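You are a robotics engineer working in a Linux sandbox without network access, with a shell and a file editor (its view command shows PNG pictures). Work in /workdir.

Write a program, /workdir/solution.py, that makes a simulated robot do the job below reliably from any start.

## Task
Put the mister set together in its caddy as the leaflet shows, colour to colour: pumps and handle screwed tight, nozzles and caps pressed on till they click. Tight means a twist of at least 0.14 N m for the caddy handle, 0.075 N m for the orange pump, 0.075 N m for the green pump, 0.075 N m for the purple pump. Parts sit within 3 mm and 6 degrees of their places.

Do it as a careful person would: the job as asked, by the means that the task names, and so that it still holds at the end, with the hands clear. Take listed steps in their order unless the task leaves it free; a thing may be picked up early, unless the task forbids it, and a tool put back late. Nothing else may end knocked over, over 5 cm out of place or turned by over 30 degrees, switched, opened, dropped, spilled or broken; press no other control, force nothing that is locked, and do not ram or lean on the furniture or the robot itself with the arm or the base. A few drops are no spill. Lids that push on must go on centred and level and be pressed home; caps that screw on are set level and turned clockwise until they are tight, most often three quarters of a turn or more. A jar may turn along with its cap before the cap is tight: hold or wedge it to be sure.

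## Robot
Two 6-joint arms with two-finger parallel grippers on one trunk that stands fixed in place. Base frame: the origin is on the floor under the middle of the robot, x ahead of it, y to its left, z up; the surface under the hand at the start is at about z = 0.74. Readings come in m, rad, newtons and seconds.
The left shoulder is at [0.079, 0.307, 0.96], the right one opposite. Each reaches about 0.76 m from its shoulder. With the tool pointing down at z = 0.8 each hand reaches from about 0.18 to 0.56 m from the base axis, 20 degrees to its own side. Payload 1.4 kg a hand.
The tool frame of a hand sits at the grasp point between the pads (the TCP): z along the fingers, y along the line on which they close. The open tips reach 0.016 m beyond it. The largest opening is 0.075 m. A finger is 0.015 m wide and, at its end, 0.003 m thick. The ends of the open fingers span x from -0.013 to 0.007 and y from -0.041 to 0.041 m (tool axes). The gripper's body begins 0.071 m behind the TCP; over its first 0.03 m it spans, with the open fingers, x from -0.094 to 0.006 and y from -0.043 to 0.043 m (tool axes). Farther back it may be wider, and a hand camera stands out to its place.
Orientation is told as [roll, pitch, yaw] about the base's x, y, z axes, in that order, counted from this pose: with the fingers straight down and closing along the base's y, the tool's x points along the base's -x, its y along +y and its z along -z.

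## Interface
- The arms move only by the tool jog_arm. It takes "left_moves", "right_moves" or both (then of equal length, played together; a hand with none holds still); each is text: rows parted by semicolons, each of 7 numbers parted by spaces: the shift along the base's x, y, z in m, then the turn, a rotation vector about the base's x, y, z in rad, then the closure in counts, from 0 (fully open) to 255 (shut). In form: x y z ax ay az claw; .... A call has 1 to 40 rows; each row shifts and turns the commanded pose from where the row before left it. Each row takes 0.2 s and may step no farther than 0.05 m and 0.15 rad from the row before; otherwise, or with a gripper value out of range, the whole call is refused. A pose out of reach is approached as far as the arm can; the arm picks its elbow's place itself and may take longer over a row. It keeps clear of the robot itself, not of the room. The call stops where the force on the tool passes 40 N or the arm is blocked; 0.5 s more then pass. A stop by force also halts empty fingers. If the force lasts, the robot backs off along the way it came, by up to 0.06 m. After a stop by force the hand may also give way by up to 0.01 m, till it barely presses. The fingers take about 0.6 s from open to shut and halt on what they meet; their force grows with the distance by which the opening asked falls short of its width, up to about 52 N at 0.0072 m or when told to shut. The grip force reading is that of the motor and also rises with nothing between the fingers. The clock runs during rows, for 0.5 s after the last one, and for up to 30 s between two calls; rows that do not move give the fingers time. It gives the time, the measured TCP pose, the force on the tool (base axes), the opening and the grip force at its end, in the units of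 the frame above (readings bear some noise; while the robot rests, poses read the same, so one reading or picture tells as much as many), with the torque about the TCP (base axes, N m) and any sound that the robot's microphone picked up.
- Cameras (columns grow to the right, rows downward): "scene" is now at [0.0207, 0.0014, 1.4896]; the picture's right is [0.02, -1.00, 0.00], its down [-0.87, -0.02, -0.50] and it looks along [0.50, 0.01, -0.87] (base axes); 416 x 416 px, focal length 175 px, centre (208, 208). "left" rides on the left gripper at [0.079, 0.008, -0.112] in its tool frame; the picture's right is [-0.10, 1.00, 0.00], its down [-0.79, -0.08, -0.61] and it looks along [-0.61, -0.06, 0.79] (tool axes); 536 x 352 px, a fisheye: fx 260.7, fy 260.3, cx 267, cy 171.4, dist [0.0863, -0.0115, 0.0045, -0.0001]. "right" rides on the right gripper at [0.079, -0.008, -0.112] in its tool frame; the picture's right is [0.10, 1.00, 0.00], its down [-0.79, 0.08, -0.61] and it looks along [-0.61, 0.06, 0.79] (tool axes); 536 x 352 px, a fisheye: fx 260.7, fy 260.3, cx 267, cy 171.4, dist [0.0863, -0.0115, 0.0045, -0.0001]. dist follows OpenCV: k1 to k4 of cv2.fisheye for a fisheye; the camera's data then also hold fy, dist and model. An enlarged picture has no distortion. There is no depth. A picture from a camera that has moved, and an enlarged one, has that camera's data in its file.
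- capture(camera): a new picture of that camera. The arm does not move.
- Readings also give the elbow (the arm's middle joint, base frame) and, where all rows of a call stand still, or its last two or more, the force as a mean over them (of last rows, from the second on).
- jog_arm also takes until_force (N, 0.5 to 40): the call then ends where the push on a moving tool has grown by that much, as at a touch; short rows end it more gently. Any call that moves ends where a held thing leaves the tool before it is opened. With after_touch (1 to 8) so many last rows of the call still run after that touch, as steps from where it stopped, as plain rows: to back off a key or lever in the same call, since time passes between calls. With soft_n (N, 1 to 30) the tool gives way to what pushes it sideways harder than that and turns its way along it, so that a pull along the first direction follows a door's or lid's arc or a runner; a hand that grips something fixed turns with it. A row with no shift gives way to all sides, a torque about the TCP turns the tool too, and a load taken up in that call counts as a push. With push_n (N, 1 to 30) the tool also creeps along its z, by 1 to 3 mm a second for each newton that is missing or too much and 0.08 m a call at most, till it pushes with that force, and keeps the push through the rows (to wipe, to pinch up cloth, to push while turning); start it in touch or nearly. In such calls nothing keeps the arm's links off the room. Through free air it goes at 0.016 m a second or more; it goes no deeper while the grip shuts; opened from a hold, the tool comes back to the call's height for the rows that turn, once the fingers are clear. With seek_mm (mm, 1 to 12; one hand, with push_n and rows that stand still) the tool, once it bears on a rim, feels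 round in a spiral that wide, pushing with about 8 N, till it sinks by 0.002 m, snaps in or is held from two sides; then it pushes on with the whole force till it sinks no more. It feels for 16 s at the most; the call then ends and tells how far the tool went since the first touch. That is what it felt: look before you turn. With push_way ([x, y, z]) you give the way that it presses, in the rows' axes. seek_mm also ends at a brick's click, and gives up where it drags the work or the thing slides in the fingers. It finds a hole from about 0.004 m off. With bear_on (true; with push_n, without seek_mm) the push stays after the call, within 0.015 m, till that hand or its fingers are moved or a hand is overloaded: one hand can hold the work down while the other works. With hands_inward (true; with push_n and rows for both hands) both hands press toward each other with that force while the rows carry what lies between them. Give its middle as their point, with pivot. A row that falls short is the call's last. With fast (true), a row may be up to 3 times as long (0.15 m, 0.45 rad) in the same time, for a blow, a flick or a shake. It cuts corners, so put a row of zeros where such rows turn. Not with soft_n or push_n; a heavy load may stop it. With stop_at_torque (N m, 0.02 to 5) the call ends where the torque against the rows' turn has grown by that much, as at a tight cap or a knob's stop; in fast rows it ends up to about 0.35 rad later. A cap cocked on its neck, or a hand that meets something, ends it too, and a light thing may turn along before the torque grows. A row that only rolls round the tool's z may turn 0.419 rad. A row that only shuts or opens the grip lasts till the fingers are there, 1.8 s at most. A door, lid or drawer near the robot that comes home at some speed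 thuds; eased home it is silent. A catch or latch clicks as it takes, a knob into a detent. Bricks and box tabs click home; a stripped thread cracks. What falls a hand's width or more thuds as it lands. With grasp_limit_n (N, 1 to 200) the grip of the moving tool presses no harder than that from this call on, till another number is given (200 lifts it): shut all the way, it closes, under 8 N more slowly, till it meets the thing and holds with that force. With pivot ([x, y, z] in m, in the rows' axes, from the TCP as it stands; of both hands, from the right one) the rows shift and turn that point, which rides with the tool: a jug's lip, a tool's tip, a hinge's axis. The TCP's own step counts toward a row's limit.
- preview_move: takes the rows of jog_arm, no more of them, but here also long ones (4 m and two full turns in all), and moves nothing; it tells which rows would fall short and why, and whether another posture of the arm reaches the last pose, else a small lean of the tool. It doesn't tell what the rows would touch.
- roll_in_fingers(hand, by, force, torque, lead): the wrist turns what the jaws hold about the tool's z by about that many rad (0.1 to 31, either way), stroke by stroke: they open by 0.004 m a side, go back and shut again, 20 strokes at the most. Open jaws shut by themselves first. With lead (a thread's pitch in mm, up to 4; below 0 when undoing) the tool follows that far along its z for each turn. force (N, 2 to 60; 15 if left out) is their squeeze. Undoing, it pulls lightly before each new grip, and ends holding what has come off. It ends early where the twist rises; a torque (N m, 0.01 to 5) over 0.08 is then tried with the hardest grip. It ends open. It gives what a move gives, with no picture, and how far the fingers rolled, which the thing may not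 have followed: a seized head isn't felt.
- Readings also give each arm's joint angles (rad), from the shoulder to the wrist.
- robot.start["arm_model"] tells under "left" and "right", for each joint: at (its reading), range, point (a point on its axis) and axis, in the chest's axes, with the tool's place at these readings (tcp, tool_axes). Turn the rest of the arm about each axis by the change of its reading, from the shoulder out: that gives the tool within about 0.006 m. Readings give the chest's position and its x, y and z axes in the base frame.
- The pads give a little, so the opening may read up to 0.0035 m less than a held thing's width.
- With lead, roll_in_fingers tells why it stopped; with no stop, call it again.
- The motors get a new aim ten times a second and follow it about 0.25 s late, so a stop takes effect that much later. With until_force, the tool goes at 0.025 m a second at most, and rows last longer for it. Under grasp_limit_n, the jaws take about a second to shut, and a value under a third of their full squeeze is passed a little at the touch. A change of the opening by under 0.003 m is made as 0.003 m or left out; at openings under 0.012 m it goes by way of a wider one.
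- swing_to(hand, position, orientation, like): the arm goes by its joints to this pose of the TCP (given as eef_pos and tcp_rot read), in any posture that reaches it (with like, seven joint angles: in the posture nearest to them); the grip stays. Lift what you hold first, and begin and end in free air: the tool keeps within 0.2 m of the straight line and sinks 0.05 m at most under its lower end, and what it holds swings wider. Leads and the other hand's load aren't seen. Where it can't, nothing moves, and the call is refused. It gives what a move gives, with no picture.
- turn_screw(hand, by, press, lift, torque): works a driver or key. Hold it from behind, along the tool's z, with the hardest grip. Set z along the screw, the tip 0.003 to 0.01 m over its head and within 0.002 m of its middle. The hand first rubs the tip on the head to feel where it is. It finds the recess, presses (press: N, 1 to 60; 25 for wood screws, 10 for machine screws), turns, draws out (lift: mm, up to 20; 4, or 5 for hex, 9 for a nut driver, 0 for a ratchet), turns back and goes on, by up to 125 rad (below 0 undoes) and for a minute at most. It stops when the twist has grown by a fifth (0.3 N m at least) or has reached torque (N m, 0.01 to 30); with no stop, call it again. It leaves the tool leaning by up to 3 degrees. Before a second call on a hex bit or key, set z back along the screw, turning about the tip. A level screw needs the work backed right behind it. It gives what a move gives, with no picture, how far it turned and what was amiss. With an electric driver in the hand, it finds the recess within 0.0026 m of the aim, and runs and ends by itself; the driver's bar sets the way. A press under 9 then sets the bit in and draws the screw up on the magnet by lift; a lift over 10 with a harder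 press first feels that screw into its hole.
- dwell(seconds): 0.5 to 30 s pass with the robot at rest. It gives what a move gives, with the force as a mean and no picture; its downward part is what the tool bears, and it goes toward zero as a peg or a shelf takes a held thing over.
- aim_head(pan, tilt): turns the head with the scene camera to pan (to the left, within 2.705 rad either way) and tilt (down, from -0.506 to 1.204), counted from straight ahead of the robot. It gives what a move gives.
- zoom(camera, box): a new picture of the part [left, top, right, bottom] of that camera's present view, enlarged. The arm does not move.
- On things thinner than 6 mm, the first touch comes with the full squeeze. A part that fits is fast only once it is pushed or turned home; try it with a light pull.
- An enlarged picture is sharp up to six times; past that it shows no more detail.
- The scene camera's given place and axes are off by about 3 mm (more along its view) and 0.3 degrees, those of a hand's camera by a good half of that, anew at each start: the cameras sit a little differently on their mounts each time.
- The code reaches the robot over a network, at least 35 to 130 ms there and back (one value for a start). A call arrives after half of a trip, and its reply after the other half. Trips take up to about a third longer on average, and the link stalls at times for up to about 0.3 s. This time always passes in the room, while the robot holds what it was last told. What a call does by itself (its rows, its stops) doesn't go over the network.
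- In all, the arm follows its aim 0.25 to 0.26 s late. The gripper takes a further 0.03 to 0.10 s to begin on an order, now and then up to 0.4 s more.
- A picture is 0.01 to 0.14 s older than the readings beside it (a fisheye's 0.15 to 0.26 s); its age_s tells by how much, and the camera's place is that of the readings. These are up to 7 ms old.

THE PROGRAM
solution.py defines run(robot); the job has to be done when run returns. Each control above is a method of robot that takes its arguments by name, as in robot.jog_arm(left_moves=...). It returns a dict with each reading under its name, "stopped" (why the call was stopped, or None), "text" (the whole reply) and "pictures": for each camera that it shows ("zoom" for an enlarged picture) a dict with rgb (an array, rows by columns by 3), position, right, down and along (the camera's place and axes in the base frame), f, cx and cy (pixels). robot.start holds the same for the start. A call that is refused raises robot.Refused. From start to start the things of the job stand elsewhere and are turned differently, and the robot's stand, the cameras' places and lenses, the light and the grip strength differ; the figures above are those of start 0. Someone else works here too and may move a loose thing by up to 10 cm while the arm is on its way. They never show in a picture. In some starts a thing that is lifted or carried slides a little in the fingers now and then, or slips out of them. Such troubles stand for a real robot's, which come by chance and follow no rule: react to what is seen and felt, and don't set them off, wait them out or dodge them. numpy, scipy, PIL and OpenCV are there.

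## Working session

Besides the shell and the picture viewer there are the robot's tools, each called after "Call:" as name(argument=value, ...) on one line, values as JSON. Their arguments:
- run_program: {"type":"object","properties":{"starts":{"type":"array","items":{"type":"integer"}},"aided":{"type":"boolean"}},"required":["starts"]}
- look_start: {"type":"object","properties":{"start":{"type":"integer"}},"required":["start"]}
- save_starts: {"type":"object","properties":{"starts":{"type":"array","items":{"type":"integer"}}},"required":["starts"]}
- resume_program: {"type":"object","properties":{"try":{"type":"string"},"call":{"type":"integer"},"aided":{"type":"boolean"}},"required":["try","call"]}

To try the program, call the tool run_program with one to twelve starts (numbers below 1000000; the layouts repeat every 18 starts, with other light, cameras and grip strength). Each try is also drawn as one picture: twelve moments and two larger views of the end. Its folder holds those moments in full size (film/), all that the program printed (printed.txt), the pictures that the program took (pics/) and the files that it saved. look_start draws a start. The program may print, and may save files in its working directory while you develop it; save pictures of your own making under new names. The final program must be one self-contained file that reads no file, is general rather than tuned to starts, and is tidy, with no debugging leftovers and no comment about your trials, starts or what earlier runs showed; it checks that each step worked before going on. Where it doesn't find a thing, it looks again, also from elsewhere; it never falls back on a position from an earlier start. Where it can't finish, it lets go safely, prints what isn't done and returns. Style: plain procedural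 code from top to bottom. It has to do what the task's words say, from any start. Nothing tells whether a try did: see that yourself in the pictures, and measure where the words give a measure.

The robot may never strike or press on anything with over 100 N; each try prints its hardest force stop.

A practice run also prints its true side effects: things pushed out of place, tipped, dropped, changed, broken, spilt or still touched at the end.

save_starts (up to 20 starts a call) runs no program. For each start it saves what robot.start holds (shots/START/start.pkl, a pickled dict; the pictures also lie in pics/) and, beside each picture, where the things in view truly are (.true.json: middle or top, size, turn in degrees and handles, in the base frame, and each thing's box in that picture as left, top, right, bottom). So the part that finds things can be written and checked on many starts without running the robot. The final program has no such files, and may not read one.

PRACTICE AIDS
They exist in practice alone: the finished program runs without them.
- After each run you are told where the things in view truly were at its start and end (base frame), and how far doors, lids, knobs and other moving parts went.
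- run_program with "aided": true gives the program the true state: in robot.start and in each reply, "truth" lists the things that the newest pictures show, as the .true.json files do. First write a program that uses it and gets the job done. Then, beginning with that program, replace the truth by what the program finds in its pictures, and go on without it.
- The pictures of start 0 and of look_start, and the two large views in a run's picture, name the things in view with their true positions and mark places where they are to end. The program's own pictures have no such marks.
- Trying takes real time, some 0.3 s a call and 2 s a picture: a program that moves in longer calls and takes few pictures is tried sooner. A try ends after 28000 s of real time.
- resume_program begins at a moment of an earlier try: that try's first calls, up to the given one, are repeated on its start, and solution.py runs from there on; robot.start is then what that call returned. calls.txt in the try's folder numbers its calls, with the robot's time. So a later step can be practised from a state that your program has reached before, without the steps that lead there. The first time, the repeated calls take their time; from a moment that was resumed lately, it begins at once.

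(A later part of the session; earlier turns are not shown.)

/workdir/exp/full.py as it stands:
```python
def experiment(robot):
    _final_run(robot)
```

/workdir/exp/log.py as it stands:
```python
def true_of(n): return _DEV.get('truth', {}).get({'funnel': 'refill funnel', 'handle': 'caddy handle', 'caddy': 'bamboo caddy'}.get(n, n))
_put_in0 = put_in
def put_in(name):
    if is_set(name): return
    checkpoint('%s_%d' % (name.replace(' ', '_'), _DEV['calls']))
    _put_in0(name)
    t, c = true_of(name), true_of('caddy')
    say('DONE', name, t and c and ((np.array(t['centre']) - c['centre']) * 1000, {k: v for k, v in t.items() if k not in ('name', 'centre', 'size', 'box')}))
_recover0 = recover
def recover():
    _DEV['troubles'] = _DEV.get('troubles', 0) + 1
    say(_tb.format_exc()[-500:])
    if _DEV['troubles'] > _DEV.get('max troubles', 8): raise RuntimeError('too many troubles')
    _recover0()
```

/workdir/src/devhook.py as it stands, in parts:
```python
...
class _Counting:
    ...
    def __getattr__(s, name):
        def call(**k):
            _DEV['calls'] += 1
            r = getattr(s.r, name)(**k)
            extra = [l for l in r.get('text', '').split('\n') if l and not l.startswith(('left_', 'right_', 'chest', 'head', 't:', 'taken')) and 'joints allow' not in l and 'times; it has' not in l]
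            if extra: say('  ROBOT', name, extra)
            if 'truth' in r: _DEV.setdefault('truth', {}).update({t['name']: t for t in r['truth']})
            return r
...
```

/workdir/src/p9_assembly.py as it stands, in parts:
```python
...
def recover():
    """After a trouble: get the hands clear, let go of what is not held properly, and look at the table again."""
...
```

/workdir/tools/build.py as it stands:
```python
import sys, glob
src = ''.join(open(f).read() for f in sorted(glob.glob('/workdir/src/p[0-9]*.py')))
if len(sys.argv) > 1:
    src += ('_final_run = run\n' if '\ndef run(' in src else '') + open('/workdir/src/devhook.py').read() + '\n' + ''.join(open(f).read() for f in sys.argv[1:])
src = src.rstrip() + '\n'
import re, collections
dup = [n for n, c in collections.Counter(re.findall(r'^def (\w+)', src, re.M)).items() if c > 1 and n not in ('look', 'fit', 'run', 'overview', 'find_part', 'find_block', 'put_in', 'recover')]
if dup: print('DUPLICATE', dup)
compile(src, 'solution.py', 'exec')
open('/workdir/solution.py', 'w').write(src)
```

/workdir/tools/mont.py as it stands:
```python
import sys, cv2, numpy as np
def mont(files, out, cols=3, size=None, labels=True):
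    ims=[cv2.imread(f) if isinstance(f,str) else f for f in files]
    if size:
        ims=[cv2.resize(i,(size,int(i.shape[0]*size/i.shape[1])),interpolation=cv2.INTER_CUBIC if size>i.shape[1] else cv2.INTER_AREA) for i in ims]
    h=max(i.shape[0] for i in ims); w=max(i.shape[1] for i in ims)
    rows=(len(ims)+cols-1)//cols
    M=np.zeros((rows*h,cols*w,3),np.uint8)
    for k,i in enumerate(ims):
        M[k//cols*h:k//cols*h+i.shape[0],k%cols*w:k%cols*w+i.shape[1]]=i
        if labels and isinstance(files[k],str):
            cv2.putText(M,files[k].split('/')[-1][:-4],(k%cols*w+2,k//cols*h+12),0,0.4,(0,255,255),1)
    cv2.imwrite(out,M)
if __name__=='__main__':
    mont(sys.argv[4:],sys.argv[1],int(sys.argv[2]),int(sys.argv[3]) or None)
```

```bash
cd /workdir && grep -v "fit v\|try v\|plunge to" runs/035_start40/dev.txt | cut -c1-220 | tail -120
```

```text
[626 1198s] ': -124.0, 'tilt': 5, 'foot_top_z': [0.766, 0.856]}, {'name': 'purple nozzle', 'centre': [0.584, -0.078, 0.861], 'size': [0.014, 0.014, 0.014], 'yaw': -94.0, 'tilt': 4, 'foot_top_z': [0.854, 0.869]}, {'name':

[627 1198s]   ROBOT jog_arm ['stops so far: 1']
[628 1200s]   ROBOT jog_arm ['stops so far: 1']
[630 1201s]   ROBOT jog_arm ['heard: thud', 'stops so far: 1']
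[640 1207s]   block caddy 0.99
[640 1207s]   block rack 0.85
[640 1207s]   block leaflet 0.99
[640 1207s] CHECKPOINT purple_nozzle_640 call 640
[641 1207s]   ROBOT jog_arm ['stops so far: 1']
[642 1217s]   ROBOT jog_arm ['stops so far: 1']
[643 1218s] TROUBLE the seat of the purple nozzle is not where it was
[643 1218s] put_in0(name)
    ~~~~~~~~^^^^^^
  File "solution.py", line 1838, in put_in
    (set_on_seat if to_seat else put_down)(hand, name, pose)
    ~~~~~~~~~~~~~~~~~~~~~~~~~~~~~~~~~~~~~~^^^^^^^^^^^^^^^^^^
  File "solution.py", line 1682, in set_on_seat
    check_both(hand, name, 8 * MM)
    ~~~~~~~~~~^^^^^^^^^^^^^^^^^^^^
  File "solution.py", line 1600, in check_both
    raise Trouble('the seat of the %s is not where it was' % name)
<run_path>.Trouble: the seat of the purple nozzle is not where it was

[644 1218s]   ROBOT jog_arm ['stops so far: 1']
[645 1220s]   ROBOT jog_arm ['stops so far: 1']
[647 1221s]   ROBOT jog_arm ['stops so far: 1']
[657 1227s]   block caddy 0.99
[657 1227s]   block rack 0.85
[657 1227s]   block leaflet 0.98
[657 1227s] CHECKPOINT purple_nozzle_657 call 657
[658 1227s]   ROBOT jog_arm ['stops so far: 1']
[659 1237s]   ROBOT jog_arm ['stops so far: 1']
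[660 1238s] TROUBLE the seat of the purple nozzle is not where it was
[660 1238s] put_in0(name)
    ~~~~~~~~^^^^^^
  File "solution.py", line 1838, in put_in
    (set_on_seat if to_seat else put_down)(hand, name, pose)
    ~~~~~~~~~~~~~~~~~~~~~~~~~~~~~~~~~~~~~~^^^^^^^^^^^^^^^^^^
  File "solution.py", line 1682, in set_on_seat
    check_both(hand, name, 8 * MM)
    ~~~~~~~~~~^^^^^^^^^^^^^^^^^^^^
  File "solution.py", line 1600, in check_both
    raise Trouble('the seat of the %s is not where it was' % name)
<run_path>.Trouble: the seat of the purple nozzle is not where it was

[661 1238s]   ROBOT jog_arm ['stops so far: 1']
[662 1240s]   ROBOT jog_arm ['stops so far: 1']
[664 1241s]   ROBOT jog_arm ['stops so far: 1']
[674 1247s]   block caddy 0.99
[674 1247s]   block rack 0.86
[674 1247s]   block leaflet 0.98
[674 1247s] CHECKPOINT purple_nozzle_674 call 674
[675 1247s]   ROBOT jog_arm ['stops so far: 1']
[676 1257s]   ROBOT jog_arm ['stops so far: 1']
[677 1258s] TROUBLE the seat of the purple nozzle is not where it was
[677 1258s] put_in0(name)
    ~~~~~~~~^^^^^^
  File "solution.py", line 1838, in put_in
    (set_on_seat if to_seat else put_down)(hand, name, pose)
    ~~~~~~~~~~~~~~~~~~~~~~~~~~~~~~~~~~~~~~^^^^^^^^^^^^^^^^^^
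  File "solution.py", line 1682, in set_on_seat
    check_both(hand, name, 8 * MM)
    ~~~~~~~~~~^^^^^^^^^^^^^^^^^^^^
  File "solution.py", line 1600, in check_both
    raise Trouble('the seat of the %s is not where it was' % name)
<run_path>.Trouble: the seat of the purple nozzle is not where it was

[678 1258s]   ROBOT jog_arm ['stops so far: 1']
[679 1260s]   ROBOT jog_arm ['stops so far: 1']
[681 1261s]   ROBOT jog_arm ['stops so far: 1']
[691 1267s]   block caddy 0.99
[691 1267s]   block rack 0.85
[691 1267s]   block leaflet 0.98
[691 1267s] CHECKPOINT purple_nozzle_691 call 691
[692 1267s]   ROBOT jog_arm ['stops so far: 1']
[693 1277s]   ROBOT jog_arm ['stops so far: 1']
[694 1278s] TROUBLE the seat of the purple nozzle is not where it was
[694 1278s] put_in0(name)
    ~~~~~~~~^^^^^^
  File "solution.py", line 1838, in put_in
    (set_on_seat if to_seat else put_down)(hand, name, pose)
    ~~~~~~~~~~~~~~~~~~~~~~~~~~~~~~~~~~~~~~^^^^^^^^^^^^^^^^^^
  File "solution.py", line 1682, in set_on_seat
    check_both(hand, name, 8 * MM)
    ~~~~~~~~~~^^^^^^^^^^^^^^^^^^^^
  File "solution.py", line 1600, in check_both
    raise Trouble('the seat of the %s is not where it was' % name)
<run_path>.Trouble: the seat of the purple nozzle is not where it was

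[695 1278s]   ROBOT jog_arm ['stops so far: 1']
[696 1280s]   ROBOT jog_arm ['stops so far: 1']
[698 1281s]   ROBOT jog_arm ['stops so far: 1']
[708 1287s]   block caddy 0.99
[708 1287s]   block rack 0.85
[708 1287s]   block leaflet 0.98
[708 1287s] CHECKPOINT purple_nozzle_708 call 708
[709 1287s]   ROBOT jog_arm ['stops so far: 1']
[710 1297s]   ROBOT jog_arm ['stops so far: 1']
[711 1298s] TROUBLE the seat of the purple nozzle is not where it was
[711 1298s] put_in0(name)
    ~~~~~~~~^^^^^^
  File "solution.py", line 1838, in put_in
    (set_on_seat if to_seat else put_down)(hand, name, pose)
    ~~~~~~~~~~~~~~~~~~~~~~~~~~~~~~~~~~~~~~^^^^^^^^^^^^^^^^^^
  File "solution.py", line 1682, in set_on_seat
    check_both(hand, name, 8 * MM)
    ~~~~~~~~~~^^^^^^^^^^^^^^^^^^^^
  File "solution.py", line 1600, in check_both
    raise Trouble('the seat of the %s is not where it was' % name)
<run_path>.Trouble: the seat of the purple nozzle is not where it was

[712 1298s]   ROBOT jog_arm ['stops so far: 1']
[713 1300s]   ROBOT jog_arm ['stops so far: 1']
[715 1301s]   ROBOT jog_arm ['stops so far: 1']
[725 1307s]   block caddy 0.99
[725 1307s]   block rack 0.85
[725 1307s]   block leaflet 0.99
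[725 1307s] END cpu 81
[725 1307s] CHECKPOINT end call 725
```

View /workdir/runs/035_start40/film.png

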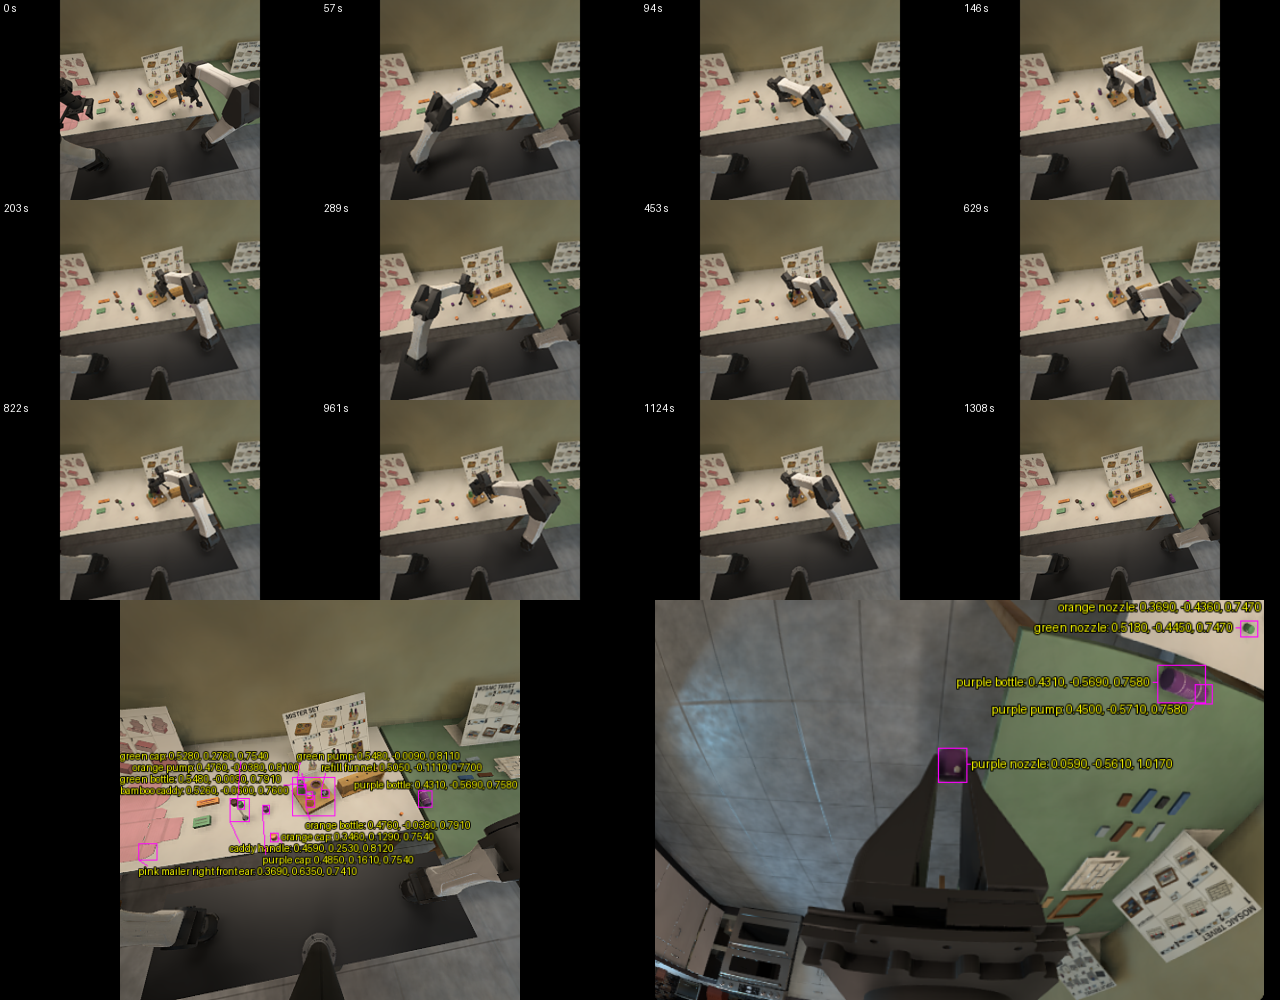

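```bash
cd /workdir && sed -i "s/'chest', 'head', 't:', 'taken'))/'chest', 'head', 't:', 'taken', 'truth', 'stops so far'))/" src/devhook.py && grep -v "fit v\|try v\|plunge to\|truth\|stops so far\|^ \|^$" runs/035_start40/dev.txt | cut -c1-200 | head -150
```

```text
[12 7s]   block caddy 1.00
[12 7s]   block rack 0.70
[12 7s]   block leaflet 0.96
[12 7s]   found funnel 0.98 [ 575.8  -323.94  793.  ] [-0.  0.  1.]
[12 7s]   found orange bottle 0.95 [610.67 304.81 739.64] [-0.  0.  1.]
[12 7s]   found green bottle 0.96 [428.47 147.99 739.66] [-0. -0.  1.]
[12 7s]   found purple bottle 0.95 [612.51  86.3  739.63] [-0.  0.  1.]
[12 7s]   found handle 0.98 [468.73 250.32 739.7 ] [-0.  0.  1.]
[12 7s]   found orange pump 0.95 [ 399.9  -261.29  756.65] [ 0.84 -0.55 -0.06]
[12 7s]   found green pump 0.91 [ 402.68 -165.59  748.26] [-0.97 -0.22  0.07]
[12 7s]   found purple pump 0.95 [ 329.39 -326.5   759.51] [ 0.93 -0.35 -0.11]
[12 7s]   found orange cap 1.00 [355.52 127.34 739.71] [-0. -0.  1.]
[12 7s]   found purple cap 1.00 [493.82 158.75 739.81] [-0. -0.  1.]
[12 7s]   found orange nozzle 1.00 [ 375.49 -434.85  739.92] [-0.  0.  1.]
[12 7s]   found green nozzle 1.00 [ 524.19 -444.98  739.9 ] [-0.  0.  1.]
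[12 7s]   found purple nozzle 1.00 [ 412.12 -299.92  739.91] [-0.  0.  1.]
[89 153s]   block caddy 0.99
[89 153s]   block rack 0.80
[89 153s]   block leaflet 0.99
[93 162s]   found green cap 0.90 [527.72 283.41 741.08] [ 0. -0.  1.]
[93 162s] CHECKPOINT funnel_93 call 93
[93 162s]  plan funnel right lean 20 grasp 0.6 onward 0.5
[124 218s]   inspect funnel off [ 0.15 -0.26  0.45] tilt 1.4 share 0.68
[124 218s] DONE funnel (array([-21., -51.,  10.]), {'yaw': -138.0, 'tilt': 0, 'foot_top_z': [0.75, 0.791]})
[124 218s] CHECKPOINT purple_bottle_124 call 124
[124 218s]  plan purple bottle left lean 50 grasp 2.1 onward 3.4
[149 263s]   inspect purple bottle off [ 0.25 -0.23 -0.31] tilt 0.7 share 0.89
[149 263s] DONE purple bottle (array([ 51., -21.,  31.]), {'yaw': 157.0, 'tilt': 0, 'foot_top_z': [0.749, 0.833]})
[149 263s] CHECKPOINT green_bottle_149 call 149
[149 263s]  plan green bottle left lean 40 grasp 1.4 onward 2.1
[176 306s]   inspect green bottle off [ 0.32  0.01 -0.3 ] tilt 0.2 share 0.93
[176 306s] DONE green bottle (array([20., 51., 31.]), {'yaw': 95.0, 'tilt': 0, 'foot_top_z': [0.749, 0.833]})
[176 306s] CHECKPOINT orange_bottle_176 call 176
[176 306s]  plan orange bottle left lean 30 grasp 0.8 onward 1.2
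[212 371s]   inspect orange bottle off [ 0.09 -0.11  0.08] tilt 0.7 share 0.94
[212 371s] DONE orange bottle (array([-51.,  21.,  31.]), {'yaw': 111.0, 'tilt': 0, 'foot_top_z': [0.749, 0.833]})
[212 371s] CHECKPOINT purple_pump_212 call 212
[217 384s]   found purple pump 0.85 [ 323.8  -325.17  755.97] [ 0.95 -0.31 -0.01]
[217 384s]  plan purple pump right lean 70 grasp 0.4 onward 5.9
[244 434s]   inspect purple pump off [0.03 0.08 5.24] tilt 1.8 share 0.85
[244 434s]  strokes purple pump right lean 50 sweep 108 cost 2.8
[248 441s]   inspect purple pump off [-0.03 -0.07  6.  ] tilt 1.6 share 0.95
[250 443s]   inspect purple pump off [-0.3  -0.02  4.96] tilt 0.4 share 0.87
[254 452s]    stroke grip 25 push 6: turned 107 twist 0.109 None at [-1.12 -1.71 -2.3 ] F [-3.7, -4.2, 5.3]
[261 467s]    stroke grip 25 push 6: turned 108 twist 0.047 None at [ 0.73  0.11 -3.16] F [-2.8, -4.2, 4.8]
[265 475s]   inspect purple pump off [-0.22 -0.04  3.24] tilt 0.1 share 0.89
[269 484s]    stroke grip 25 push 6: turned 107 twist 0.059 None at [-1.38  1.9  -4.25] F [-2.2, -3.2, 4.6]
[276 499s]    stroke grip 25 push 6: turned 108 twist 0.075 None at [ 0.36  0.7  -2.71] F [-4.4, -3.5, 7.1]
[280 506s]   inspect purple pump off [-0.27  0.    1.48] tilt 0.1 share 0.88
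[284 515s]    stroke grip 45 push 24: turned 105 twist 0.259 None at [-4.09  1.52 -8.5 ] F [-2.5, -2.6, 23.2]
[291 531s]    stroke grip 45 push 24: turned 106 twist 0.300 None at [-5.11  0.96 -9.05] F [-3.7, -1.8, 23.5]
[295 539s]   inspect purple pump off [-0.23  0.    0.61] tilt 0.2 share 0.90
[299 548s]    stroke grip 45 push 24: turned 106 twist 0.218 None at [-3.91 -0.81 -8.8 ] F [-3.3, -1.5, 24.2]
[306 564s]    stroke grip 45 push 24: turned 106 twist 0.097 None at [-4.81  0.51 -8.18] F [-3.4, -1.8, 24.9]
[310 572s]   inspect purple pump off [-0.36  0.   -0.31] tilt 0.5 share 0.91
[314 581s]    stroke grip 45 push 24: turned 106 twist 0.264 None at [-4.65  0.62 -8.82] F [-2.2, -1.6, 23.8]
[321 597s]    stroke grip 45 push 24: turned 105 twist 0.256 None at [-3.81  1.43 -8.55] F [-3.2, -3.1, 23.9]
[325 605s]   inspect purple pump off [-0.38 -0.02 -0.64] tilt 0.3 share 0.89
[327 608s] DONE purple pump (array([ 51., -20.,  50.]), {'yaw': -125.0, 'tilt': 0, 'foot_top_z': [0.767, 0.854]})
[327 608s] CHECKPOINT green_pump_327 call 327
[331 614s]   found green pump 0.84 [ 395.3  -159.22  753.65] [-0.96 -0.26  0.03]
[331 614s]  plan green pump right lean -80 grasp 0.1 onward 15.1
[341 629s]  put: direct inf, resting 0.1 + 15.1 [404.01  89.62 755.03]
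[351 646s]  plan green pump left lean 50 grasp 1.6 onward 3.2
[380 708s]   inspect green pump off [ 0.03 -0.07  5.93] tilt 1.9 share 0.90
[380 708s]  strokes green pump right lean 50 sweep 108 cost 3.2
[385 723s]   inspect green pump off [0.1  0.02 6.09] tilt 1.6 share 0.94
[387 725s]   inspect green pump off [-0.19  0.2   4.92] tilt 0.1 share 0.90
[391 734s]    stroke grip 25 push 6: turned 107 twist 0.092 None at [-1.34  1.72 -3.51] F [-3.3, -3.8, 5.8]
[398 749s]    stroke grip 25 push 6: turned 108 twist 0.098 None at [-0.48  1.07 -2.79] F [-3.1, -4.0, 5.6]
[402 757s]   inspect green pump off [-0.19  0.08  3.18] tilt 0.1 share 0.92
[406 765s]    stroke grip 25 push 6: turned 107 twist 0.110 None at [-0.98  2.72 -4.98] F [-2.6, -3.5, 3.7]
[413 781s]    stroke grip 25 push 6: turned 108 twist 0.074 None at [-0.31  2.99 -2.21] F [-2.9, -4.1, 5.2]
[417 788s]   inspect green pump off [-0.14  0.16  2.08] tilt 0.1 share 0.93
[421 796s]    stroke grip 45 push 12: turned 107 twist 0.076 None at [-2.08  0.9  -3.76] F [-3.4, -2.4, 11.7]
[428 812s]    stroke grip 45 push 12: turned 107 twist 0.142 None at [-2.83  3.56 -6.49] F [-1.2, -0.8, 9.7]
[432 821s]   inspect green pump off [-0.22  0.11  1.18] tilt 0.2 share 0.89
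[436 830s]    stroke grip 45 push 24: turned 106 twist 0.248 None at [ -6.58   1.17 -10.32] F [-2.9, -3.1, 24.4]
[443 847s]    stroke grip 45 push 24: turned 106 twist 0.303 None at [ -5.29  -0.32 -10.36] F [-3.7, -2.7, 23.8]
[447 855s]   inspect green pump off [-0.14  0.14  0.76] tilt 0.1 share 0.91
[451 864s]    stroke grip 45 push 24: turned 106 twist 0.299 None at [ -4.11   0.31 -10.4 ] F [-3.5, -3.2, 23.2]
[458 881s]    stroke grip 45 push 24: turned 106 twist 0.148 None at [-5.42  0.24 -8.66] F [-3.1, -2.8, 24.9]
[462 890s]   inspect green pump off [-0.29  0.13 -0.16] tilt 0.1 share 0.88
[464 892s] DONE green pump (array([22., 51., 51.]), {'yaw': 172.0, 'tilt': 0, 'foot_top_z': [0.767, 0.854]})
[464 892s] CHECKPOINT orange_pump_464 call 464
[468 899s]   found orange pump 0.87 [ 394.82 -257.15  755.96] [ 0.85 -0.53 -0.  ]
[468 899s]  plan orange pump right lean 100 grasp 0.2 onward 15.3
[478 918s]  put: direct inf, resting 0.5 + 14.8 [ 343.98 -188.58  755.03]
[488 936s]  plan orange pump right lean 50 grasp 1.4 onward 3.1
[512 978s]   inspect orange pump off [-0.01 -0.02  5.92] tilt 1.8 share 0.97
[512 978s]  strokes orange pump right lean 20 sweep 108 cost 1.3
[516 984s]   inspect orange pump off [0.   0.05 6.41] tilt 0.8 share 1.00
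[518 986s]   inspect orange pump off [0.   0.02 5.89] tilt 0.6 share 0.94
[522 995s]    stroke grip 25 push 6: turned 108 twist 0.045 None at [-1.65  1.37 -3.04] F [-1.2, 0.4, 5.3]
[529 1010s]    stroke grip 25 push 6: turned 108 twist 0.070 None at [-0.69 -0.35 -2.21] F [-4.6, -3.5, 6.4]
[533 1018s]   inspect orange pump off [-0.05 -0.08  4.13] tilt 0.3 share 0.96
[537 1026s]    stroke grip 25 push 6: turned 108 twist 0.056 None at [-0.09 -0.27 -0.28] F [-3.8, -2.8, 5.3]
[544 1042s]    stroke grip 25 push 6: turned 108 twist 0.047 None at [-0.02  1.44 -3.1 ] F [-3.8, -3.5, 4.9]
[548 1049s]   inspect orange pump off [-0.03 -0.06  2.5 ] tilt 0.3 share 0.99
[552 1057s]    stroke grip 45 push 12: turned 108 twist 0.057 None at [-1.08  1.37 -2.86] F [-3.3, -1.6, 10.9]
[559 1073s]    stroke grip 45 push 12: turned 108 twist 0.069 None at [-1.03  2.11 -3.25] F [-3.3, -2.9, 11.0]
[563 1080s]   inspect orange pump off [-0.03 -0.09  0.62] tilt 0.4 share 0.93
[567 1089s]    stroke grip 45 push 24: turned 107 twist 0.166 None at [-3.01  0.69 -5.25] F [-2.3, -1.2, 23.3]
[574 1106s]    stroke grip 45 push 24: turned 107 twist 0.143 None at [-4.76  1.44 -4.44] F [-1.8, -1.4, 22.8]
[578 1114s]   inspect orange pump off [-0.12  0.01  0.1 ] tilt 0.7 share 0.97
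[582 1122s]    stroke grip 45 push 24: turned 106 twist 0.155 None at [-2.91 -0.98 -4.48] F [-2.0, -2.4, 23.2]
[589 1139s]    stroke grip 45 push 24: turned 106 twist 0.150 None at [-3.37 -0.15 -4.5 ] F [-2.0, -1.7, 23.7]
[593 1147s]   inspect orange pump off [-0.01 -0.06  0.08] tilt 0.6 share 0.90
[595 1150s] DONE orange pump (array([-50.,  22.,  50.]), {'yaw': -154.0, 'tilt': 0, 'foot_top_z': [0.766, 0.853]})
[595 1150s] CHECKPOINT purple_nozzle_595 call 595
[595 1150s]  plan purple nozzle right lean 40 grasp 1.4 onward 2.1
[626 1198s] TROUBLE the right arm stopped: stopped in row 2 (right hand): the arm was blocked; the commanded pose is now the measured one
[626 1198s] ': -124.0, 'tilt': 5, 'foot_top_z': [0.766, 0.856]}, {'name': 'purple nozzle', 'centre': [0.584, -0.078, 0.861], 'size': [0.014, 0.014, 0.014], 'yaw': -94.0, 'tilt': 4, 'foot_top_z': [0.85
[640 1207s]   block caddy 0.99
[640 1207s]   block rack 0.85
[640 1207s]   block leaflet 0.99
[640 1207s] CHECKPOINT purple_nozzle_640 call 640
[643 1218s] TROUBLE the seat of the purple nozzle is not where it was
[643 1218s] put_in0(name)
<run_path>.Trouble: the seat of the purple nozzle is not where it was
[657 1227s]   block caddy 0.99
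[657 1227s]   block rack 0.85
[657 1227s]   block leaflet 0.98
[657 1227s] CHECKPOINT purple_nozzle_657 call 657
[660 1238s] TROUBLE the seat of the purple nozzle is not where it was
[660 1238s] put_in0(name)
<run_path>.Trouble: the seat of the purple nozzle is not where it was
[674 1247s]   block caddy 0.99
[674 1247s]   block rack 0.86
[674 1247s]   block leaflet 0.98
[674 1247s] CHECKPOINT purple_nozzle_674 call 674
[677 1258s] TROUBLE the seat of the purple nozzle is not where it was
[677 1258s] put_in0(name)
<run_path>.Trouble: the seat of the purple nozzle is not where it was
[691 1267s]   block caddy 0.99
[691 1267s]   block rack 0.85
[691 1267s]   block leaflet 0.98
[691 1267s] CHECKPOINT purple_nozzle_691 call 691
[694 1278s] TROUBLE the seat of the purple nozzle is not where it was
[694 1278s] put_in0(name)
<run_path>.Trouble: the seat of the purple nozzle is not where it was
[708 1287s]   block caddy 0.99
[708 1287s]   block rack 0.85
[708 1287s]   block leaflet 0.98
[708 1287s] CHECKPOINT purple_nozzle_708 call 708
[711 1298s] TROUBLE the seat of the purple nozzle is not where it was
[711 1298s] put_in0(name)
<run_path>.Trouble: the seat of the purple nozzle is not where it was
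[725 1307s]   block caddy 0.99
[725 1307s]   block rack 0.85
```

```bash
cd /workdir && awk -F'[][ ]' '$2>=606 && $2<=631' runs/035_start40/dev.txt | cut -c1-260 | grep -v truth
```

```text
[608 1170s]   fit v92 r nozzle 0.96 n28 [ 0.6  0.  -0.4] [ 0.1  2.4 -0. ]
[608 1170s]   fit v92 r bottle+pump 0.91 n125 [ 0.4 -0.5  1.5] [0.3 0.7 0. ]
[609 1172s]    plunge to 20.7 miss [ 0.51 -2.78 -0.5 ] trim [0. 0. 0.]
[610 1175s]    plunge to 13.7 miss [ 0.32 -0.44  0.32] trim [-0.51  2.78  0.5 ]
[611 1175s]   fit v93 r nozzle 1.00 n34 [ 0.7  0.  -0.2] [ 0.1 -0.5  0. ]
[611 1175s]   fit v93 r bottle+pump 0.84 n148 [-0.4  0.7  0.1] [-0.1  0.9  0. ]
[612 1177s]    plunge to 12.0 miss [-0.28  0.7   1.77] trim [-0.77  3.13  0.25]
[613 1180s]    plunge to 12.0 miss [0.02 0.92 0.24] trim [-0.63  2.78 -0.64]
[614 1182s]    plunge to 12.0 miss [-0.71  0.52 -0.26] trim [-0.64  2.33 -0.76]
[615 1184s]    plunge to 12.0 miss [-0.33  0.29 -0.79] trim [-0.29  2.07 -0.63]
[616 1187s]    plunge to 4.5 miss [2.03 1.96 2.91] trim [-0.12  1.92 -0.23]
[625 1196s]   ROBOT jog_arm ['stops so far: 1', 'stopped in row 2 (right hand): the arm was blocked; the commanded pose is now the measured one']
[626 1197s]   ROBOT swing_to ['stops so far: 1']
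[626 1198s] TROUBLE the right arm stopped: stopped in row 2 (right hand): the arm was blocked; the commanded pose is now the measured one
[626 1198s] ': -124.0, 'tilt': 5, 'foot_top_z': [0.766, 0.856]}, {'name': 'purple nozzle', 'centre': [0.584, -0.078, 0.861], 'size': [0.014, 0.014, 0.014], 'yaw': -94.0, 'tilt': 4, 'foot_top_z': [0.854, 0.869]}, {'name': 'purple cap', 'centre': [0.485, 0.161, 
[627 1198s]   ROBOT jog_arm ['stops so far: 1']
[628 1200s]   ROBOT jog_arm ['stops so far: 1']
[629 1201s]   fit v94 r nozzle 0.93 n81 [ 0.9 -0.  -0.4] [-0.3 -1.5 -0. ]
[630 1201s]   ROBOT jog_arm ['heard: thud', 'stops so far: 1']
```

```bash
cd /workdir && python3 - <<'E'
import re,ast
for l in open('runs/035_start40/dev.txt'):
    m=re.match(r'\[(\d+) ',l)
    if m and 596<=int(m.group(1))<=632 and "purple nozzle', 'centre" in l:
        for n in ('purple bottle','purple pump','purple nozzle'):
            k=re.search(r"\{'name': '%s'[^}]*\}"%n,l)
            print(m.group(1),k and k.group(0))
E
sed -n 615,631p runs/035_start40/calls.txt | cut -c1-330; python3 tools/mont.py tmp/m.jpg 2 600 runs/035_start40/v/09[1-4].jpg
```

```text
626 None
626 None
626 {'name': 'purple nozzle', 'centre': [0.584, -0.078, 0.861], 'size': [0.014, 0.014, 0.014], 'yaw': -94.0, 'tilt': 4, 'foot_top_z': [0.854, 0.869]}
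615 1184.4 s jog_arm
616 1187.4 s jog_arm
617 1188.8 s jog_arm
618 1189.8 s jog_arm
619 1190.8 s jog_arm
620 1191.7 s jog_arm
621 1192.7 s jog_arm
622 1193.7 s jog_arm
623 1194.7 s jog_arm
624 1195.6 s jog_arm
625 1197.1 s jog_arm
626 1197.9 s swing_to
627 1199.9 s jog_arm
628 1200.7 s jog_arm
629 1200.8 s zoom
630 1206.8 s jog_arm
631 1206.9 s zoom
```

View /workdir/tmp/m.jpg

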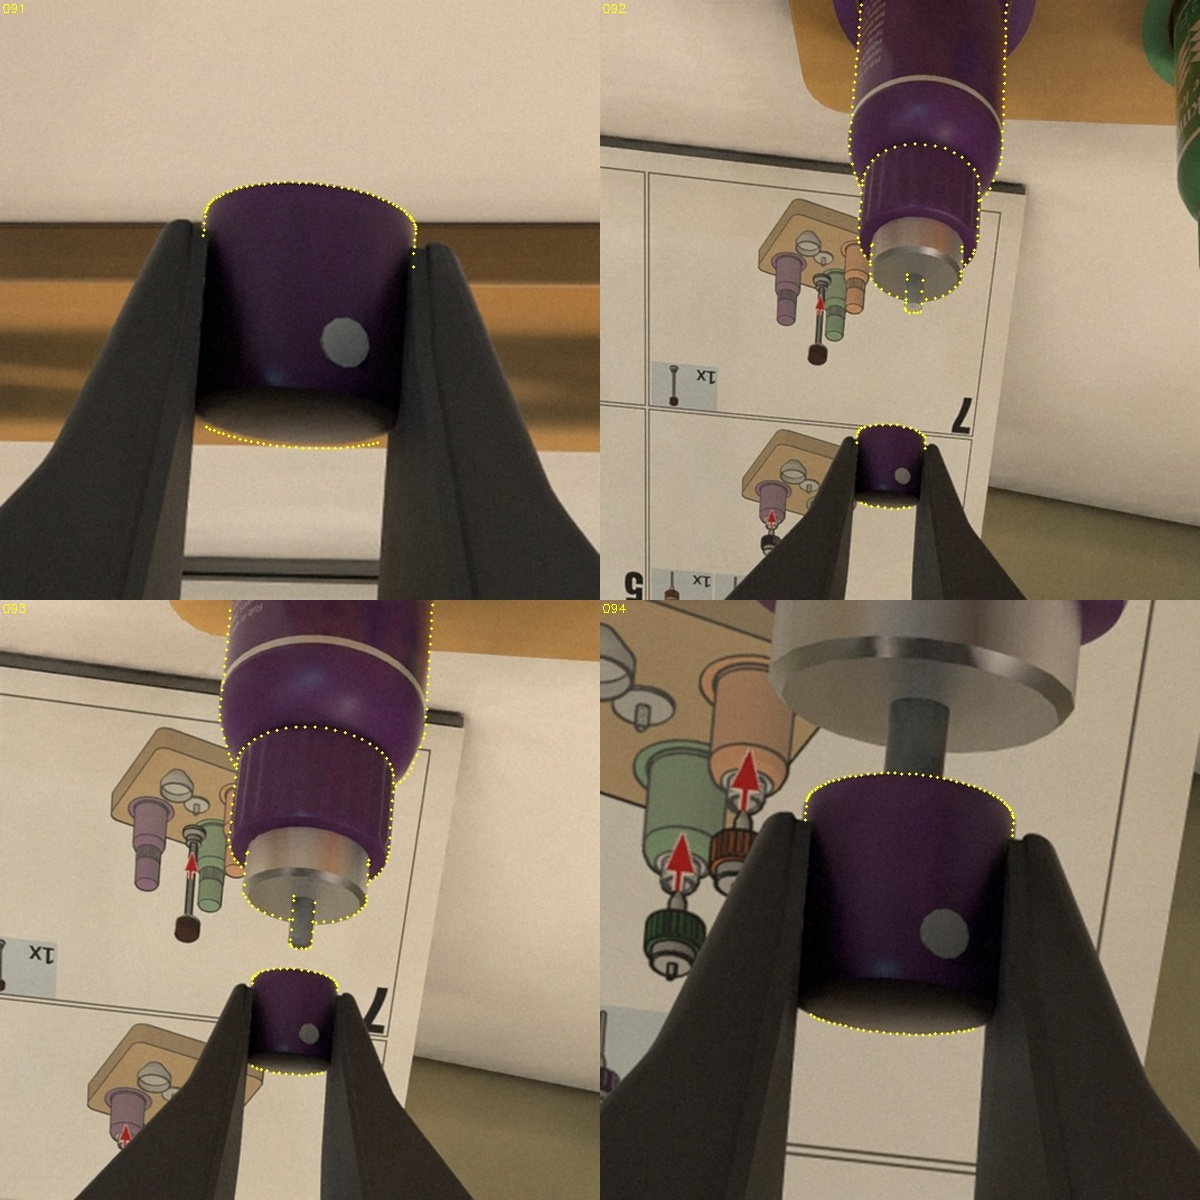

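```bash
cd /workdir && grep -n "^\[626" runs/035_start40/dev.txt | cut -c1-900; ls runs/023_start0 | head -30; grep -n -i "snap\|press" runs/023_start0/dev.txt | cut -c1-250 | head -60
```

```text
369:[626 1197s]   ROBOT swing_to ['stops so far: 1']
370:[626 1198s] TROUBLE the right arm stopped: stopped in row 2 (right hand): the arm was blocked; the commanded pose is now the measured one
371:[626 1198s] ': -124.0, 'tilt': 5, 'foot_top_z': [0.766, 0.856]}, {'name': 'purple nozzle', 'centre': [0.584, -0.078, 0.861], 'size': [0.014, 0.014, 0.014], 'yaw': -94.0, 'tilt': 4, 'foot_top_z': [0.854, 0.869]}, {'name': 'purple cap', 'centre': [0.485, 0.161, 0.754], 'size': [0.027, 0.027, 0.029], 'yaw': -92.0, 'tilt': 0, 'foot_top_z': [0.74, 0.769]}, {'name': 'pump holder', 'centre': [0.563, -0.298, 0.775], 'size': [0.23, 0.08, 0.07], 'yaw': -75.0, 'tilt': 0, 'foot_top_z': [0.74, 0.81]}], 'pictures': {}})
calls.txt
cp_cap.pkl
cp_cap_hover.pkl
cp_end.pkl
cp_handle_hover.pkl
cp_handle_on.pkl
cp_nozzle.pkl
cp_nozzle_hover.pkl
dev.txt
film
film.png
pics
printed.txt
solution.py
v
15:[286 549s]  press 4 foot [ 39.42 -38.32 110.39] axis [-0.49 -0.26] w 13.0 F [3.1 2.  8. ] M [-0.02  0.01  0.02] lag [-3. 35. 10. 16. -4. -7.]
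16:[287 550s]  press 8 foot [ 38.23 -38.54 108.26] axis [-0.26 -0.24] w 13.0 F [-3.7 -2.8  7.1] M [ 0.11 -0.09 -0.02] lag [-3. 61. 15. 36. -3. -6.]
17:[288 550s]  press 12 foot [ 37.54 -38.51 107.74] axis [-0.04 -0.37] w 13.0 F [ 0.9  1.1 10.4] M [ 0.01 -0.07 -0.02] lag [-2. 87. 29. 50. -1. -6.]
18:[289 552s]  press 16 foot [ 37.15 -38.59 105.71] axis [ 0.22 -0.27] w 13.0 F [-4.2 -2.5 14.8] M [ 0.07 -0.18  0.01] lag [ -3. 107.  48.  63.  -2.  -5.]
19:[290 552s]  press 20 foot [ 36.8  -38.85 104.17] axis [ 0.48 -0.21] w 13.0 F [-3.4 -1.2 17.9] M [ 0.12 -0.2   0.  ] lag [ -2. 127.  68.  74.  -3.  -4.]
20:[291 552s]   ROBOT jog_arm ['heard: snap']
21:[291 554s]  press 24 foot [ 34.55 -39.97  98.16] axis [1.26 0.08] w 13.0 F [-1.  -0.5 21.4] M [ 0.07 -0.19 -0.01] lag [ -1. 144.  78.  88.  -3.  -2.]
43:[319 590s]  press 4 foot [ 41.28 -36.48 104.19] axis [-1.04 -0.5 ] w 26.0 F [1.1 0.4 6.4] M [-0.01 -0.1   0.06] lag [-0. 30. 20. 21. -1. -1.]
44:[320 590s]   ROBOT jog_arm ['heard: snap']
45:[320 591s]  press 8 foot [ 37.85 -38.41  96.02] axis [-0.15 -0.03] w 26.0 F [-2.9 -1.1  4.7] M [ 0.09 -0.1   0.02] lag [ 1. 50. 14. 44. -4.  1.]
46:[321 592s]  press 12 foot [ 37.45 -38.5   95.25] axis [-0.04 -0.01] w 26.0 F [-3.6 -1.9  9.8] M [ 0.1  -0.21  0.  ] lag [ 1. 75. 28. 59. -6.  1.]
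47:[322 594s]  press 16 foot [ 37.23 -38.58  94.65] axis [-0.04 -0.  ] w 26.0 F [ 2.3  1.8 15. ] M [ 0.05 -0.16  0.  ] lag [  0. 103.  37.  77.  -8.   1.]
48:[323 594s]  press 20 foot [ 36.13 -38.9   93.57] axis [0.05 0.03] w 26.0 F [ 1.2  0.3 19.3] M [ 0.07 -0.17  0.01] lag [ -2. 134.  40.  98. -10.   2.]
49:[324 596s]  press 24 foot [ 35.05 -39.17  92.43] axis [0.63 0.17] w 26.0 F [-1.2 -1.4 20. ] M [ 0.1  -0.3  -0.02] lag [  1. 148.  72.  95. -10.   3.]
```

```bash
cd /workdir && ls -la --time-style=full-iso runs/035_start40/*.pkl runs/035_start36/cp_end.pkl | awk '{print $7,$9}'; ls runs/035_start40/pics | wc -l; grep -v "fit v\|try v\|plunge to\|truth\|stops so far\|^ \|^$" runs/035_start36/dev.txt | cut -c1-200 | head -110
```

```text
23:49:37.032338018 runs/035_start36/cp_end.pkl
23:55:32.048442543 runs/035_start40/cp_end.pkl
23:39:19.650062369 runs/035_start40/cp_funnel_93.pkl
23:40:31.539256772 runs/035_start40/cp_green_bottle_149.pkl
23:45:28.363122753 runs/035_start40/cp_green_pump_327.pkl
23:41:06.538855615 runs/035_start40/cp_orange_bottle_176.pkl
23:49:10.653706071 runs/035_start40/cp_orange_pump_464.pkl
23:40:01.268184464 runs/035_start40/cp_purple_bottle_124.pkl
23:52:45.446732067 runs/035_start40/cp_purple_nozzle_595.pkl
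23:53:51.655799616 runs/035_start40/cp_purple_nozzle_640.pkl
23:54:12.198116067 runs/035_start40/cp_purple_nozzle_657.pkl
23:54:33.100880924 runs/035_start40/cp_purple_nozzle_674.pkl
23:54:53.537526014 runs/035_start40/cp_purple_nozzle_691.pkl
23:55:13.069526947 runs/035_start40/cp_purple_nozzle_708.pkl
23:42:04.413489245 runs/035_start40/cp_purple_pump_212.pkl
370
[10 7s]   block caddy 1.00
[10 7s]   block rack 0.63
[10 7s]   block leaflet 0.94
[10 7s]   found funnel 0.98 [ 463.9  -332.53  793.14] [-0.  0.  1.]
[10 7s]   found orange bottle 0.91 [544.8  139.08 740.03] [0. 0. 1.]
[10 7s]   found green bottle 1.00 [447.11 254.75 740.04] [0. 0. 1.]
[10 7s]   found purple bottle 0.96 [431.11 408.78 740.04] [0. 0. 1.]
[10 7s]   found handle 0.99 [314.02 255.16 740.02] [0. 0. 1.]
[10 7s]   found green pump 0.98 [ 410.3  -323.36  750.56] [-0.79  0.61  0.05]
[10 7s]   found purple pump 0.98 [ 524.22 -382.09  756.3 ] [ 1.    0.01 -0.05]
[10 7s]   found orange cap 1.00 [366.04 134.39 739.91] [-0.  0.  1.]
[10 7s]   found green cap 1.00 [353.76 191.95 739.91] [-0.  0.  1.]
[10 7s]   found purple cap 1.00 [287.27 337.23 739.88] [-0. -0.  1.]
[10 7s]   found orange nozzle 1.00 [ 393.34 -150.06  739.95] [-0. -0.  1.]
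[10 7s]   found green nozzle 1.00 [347.01  46.43 739.97] [-0.  0.  1.]
[10 7s]   found purple nozzle 1.00 [ 538.26 -158.03  739.89] [-0.  0.  1.]
[85 154s]   block caddy 1.00
[85 154s]   block rack 0.60
[85 154s]   block leaflet 0.92
[99 190s] CHECKPOINT funnel_99 call 99
[99 190s]  plan funnel right lean 20 grasp 0.4 onward 0.6
[124 233s]   inspect funnel off [-0.2   0.13  0.42] tilt 1.0 share 0.72
[124 233s] DONE funnel (array([-42.,  35.,  10.]), {'yaw': -115.0, 'tilt': 0, 'foot_top_z': [0.75, 0.791]})
[124 233s] CHECKPOINT green_bottle_124 call 124
[124 233s]  plan green bottle left lean 40 grasp 1.4 onward 2.1
[150 279s]   inspect green bottle off [-0.05 -0.22 -0.01] tilt 0.5 share 0.91
[150 279s] DONE green bottle (array([ 43., -36.,  31.]), {'yaw': 152.0, 'tilt': 0, 'foot_top_z': [0.749, 0.833]})
[150 279s] CHECKPOINT orange_bottle_150 call 150
[150 279s]  plan orange bottle left lean 30 grasp 0.8 onward 1.2
[178 323s]   inspect orange bottle off [-0.26 -0.19 -0.83] tilt 0.4 share 0.87
[178 323s] DONE orange bottle (array([35., 42., 31.]), {'yaw': 149.0, 'tilt': 0, 'foot_top_z': [0.749, 0.833]})
[178 323s] CHECKPOINT purple_bottle_178 call 178
[178 323s]  plan purple bottle left lean 30 grasp 0.8 onward 1.2
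[207 373s]   inspect purple bottle off [-0.29 -0.09 -0.35] tilt 0.7 share 0.91
[207 373s] DONE purple bottle (array([-35., -43.,  31.]), {'yaw': -63.0, 'tilt': 0, 'foot_top_z': [0.749, 0.833]})
[207 373s] CHECKPOINT green_pump_207 call 207
[212 385s]   found green pump 0.90 [ 409.61 -326.12  750.95] [-0.79  0.6   0.07]
[212 385s]  plan green pump right lean -50 grasp 1.3 onward 6.3
[239 434s]   inspect green pump off [0.18 0.04 7.62] tilt 0.0 share 0.83
[239 434s]  strokes green pump right lean 40 sweep 108 cost 1.8
[243 444s]   inspect green pump off [-0.01  0.12  5.35] tilt 0.6 share 0.93
[245 446s]   inspect green pump off [-0.1   0.06  5.33] tilt 0.6 share 0.94
[249 455s]    stroke grip 25 push 6: turned 107 twist 0.161 None at [-2.38  3.63 -6.57] F [-3.5, -3.0, 3.5]
[256 470s]    stroke grip 25 push 6: turned 108 twist 0.104 None at [-0.15  0.72 -2.07] F [-1.2, -1.2, 6.8]
[260 478s]   inspect green pump off [-0.11  0.13  3.51] tilt 0.7 share 0.92
[264 486s]    stroke grip 25 push 6: turned 107 twist 0.167 None at [-1.01  1.52 -2.21] F [-4.3, -3.8, 5.4]
[271 502s]    stroke grip 25 push 6: turned 107 twist 0.076 None at [-0.93  1.47 -1.88] F [-1.4, -1.9, 6.0]
[275 509s]   inspect green pump off [-0.09  0.1   1.87] tilt 0.8 share 0.97
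[279 518s]    stroke grip 45 push 12: turned 107 twist 0.063 None at [-1.41  1.42 -3.08] F [-0.4, 0.1, 11.3]
[286 533s]    stroke grip 45 push 12: turned 107 twist 0.097 None at [-1.91  2.66 -3.77] F [-2.7, -2.1, 11.1]
[290 540s]   inspect green pump off [-0.1  -0.02  0.15] tilt 0.7 share 0.92
[294 549s]    stroke grip 45 push 24: turned 106 twist 0.174 None at [-5.64  1.16 -9.9 ] F [-0.9, 0.3, 22.8]
[301 565s]    stroke grip 45 push 24: turned 106 twist 0.262 None at [-6.79  1.68 -8.35] F [-2.4, -2.2, 23.3]
[305 573s]   inspect green pump off [-0.15 -0.03 -0.53] tilt 0.8 share 0.97
[309 582s]    stroke grip 45 push 24: turned 106 twist 0.279 None at [-6.06  0.93 -7.95] F [-2.7, -2.6, 23.4]
[316 598s]    stroke grip 45 push 24: turned 107 twist 0.172 None at [-5.42  0.98 -8.08] F [-2.5, -2.4, 23.1]
[320 606s]   inspect green pump off [-0.04 -0.09 -0.51] tilt 0.9 share 0.93
[322 609s] DONE green pump (array([ 42., -36.,  50.]), {'yaw': -179.0, 'tilt': 0, 'foot_top_z': [0.766, 0.853]})
[322 609s] CHECKPOINT orange_pump_322 call 322
[331 615s]   block caddy 1.00
[331 615s]   block rack 0.74
[331 615s]   block leaflet 0.95
[344 638s]   found orange pump 0.84 [ 563.38 -466.31  751.92] [-0.98  0.21  0.05]
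[344 638s]  plan orange pump left lean -170 grasp inf onward inf
[344 638s] TROUBLE neither hand can get the orange pump to its place
[344 638s] ^
<run_path>.Trouble: neither hand can get the orange pump to its place
[356 646s]   block caddy 1.00
[356 646s]   block rack 0.77
[356 646s]   block leaflet 0.92
[356 646s] CHECKPOINT purple_pump_356 call 356
[360 654s]   found purple pump 0.92 [ 520.67 -385.67  756.05] [ 1.    0.02 -0.01]
[360 654s]  plan purple pump right lean 110 grasp 1.2 onward 17.2
[370 668s]  put: direct inf, resting 0.8 + 16.5 [369.43 -83.56 753.89]
[380 687s]  plan purple pump right lean 70 grasp 0.7 onward 5.8
[405 729s]   inspect purple pump off [-0.04 -0.06  5.13] tilt 0.9 share 0.80
[405 729s]  strokes purple pump right lean 10 sweep 108 cost 0.6
[409 736s]   inspect purple pump off [-0.14  0.28  6.92] tilt 0.5 share 0.92
[411 738s]   inspect purple pump off [ 0.15 -0.06  5.79] tilt 0.2 share 0.88
[415 746s]    stroke grip 25 push 6: turned 108 twist 0.050 None at [-1.46  1.69 -4.04] F [-2.8, -1.7, 4.8]
[422 762s]    stroke grip 25 push 6: turned 107 twist 0.065 None at [-2.67  2.43 -3.95] F [-0.5, 0.8, 3.6]
[426 769s]   inspect purple pump off [-0.13 -0.04  4.04] tilt 0.6 share 0.91
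[430 777s]    stroke grip 25 push 6: turned 107 twist 0.086 None at [-1.44  1.36 -3.21] F [-0.6, -0.3, 3.6]
[437 792s]    stroke grip 25 push 6: turned 107 twist 0.057 None at [-0.84  0.8  -3.98] F [-1.8, -1.2, 3.3]
[441 800s]   inspect purple pump off [-0.1   0.06  2.54] tilt 0.4 share 0.90
[445 808s]    stroke grip 45 push 12: turned 108 twist 0.092 None at [-1.6   0.34 -3.54] F [-0.7, -1.1, 10.6]
[452 824s]    stroke grip 45 push 12: turned 107 twist 0.112 None at [-2.73  0.25 -3.08] F [-4.4, -2.5, 10.6]
[456 832s]   inspect purple pump off [-0.05  0.08  0.67] tilt 0.3 share 0.91
[460 840s]    stroke grip 45 push 24: turned 106 twist 0.175 None at [-2.59  1.23 -5.91] F [-1.5, -0.8, 20.9]
[467 857s]    stroke grip 45 push 24: turned 106 twist 0.145 None at [-2.82  2.41 -5.3 ] F [0.5, 0.2, 22.2]
[471 865s]   inspect purple pump off [-0.03  0.04 -0.35] tilt 0.3 share 0.93
[475 874s]    stroke grip 45 push 24: turned 106 twist 0.208 None at [-1.95  0.91 -4.4 ] F [-1.3, -1.3, 21.6]
[482 890s]    stroke grip 45 push 24: turned 106 twist 0.187 None at [-3.77  1.69 -4.98] F [-1.9, -1.6, 22.3]
[486 898s]   inspect purple pump off [-0.19 -0.01 -0.44] tilt 0.2 share 0.84
[488 901s] DONE purple pump (array([-37., -42.,  50.]), {'yaw': -134.0, 'tilt': 0, 'foot_top_z': [0.766, 0.853]})
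[488 901s] CHECKPOINT orange_pump_488 call 488
[488 901s]  plan orange pump left lean -170 grasp inf onward inf
[488 901s] TROUBLE neither hand can get the orange pump to its place
[488 901s] ^
<run_path>.Trouble: neither hand can get the orange pump to its place
[500 911s]   block caddy 1.00
[500 911s]   block rack 0.70
[500 911s]   block leaflet 0.93
[500 911s] CHECKPOINT orange_pump_500 call 500
[500 911s]  plan orange pump left lean -170 grasp inf onward inf
[500 911s] TROUBLE neither hand can get the orange pump to its place
[500 911s] ^
<run_path>.Trouble: neither hand can get the orange pump to its place
[508 911s]   block caddy 0.99
[508 911s]   block rack 0.78
```

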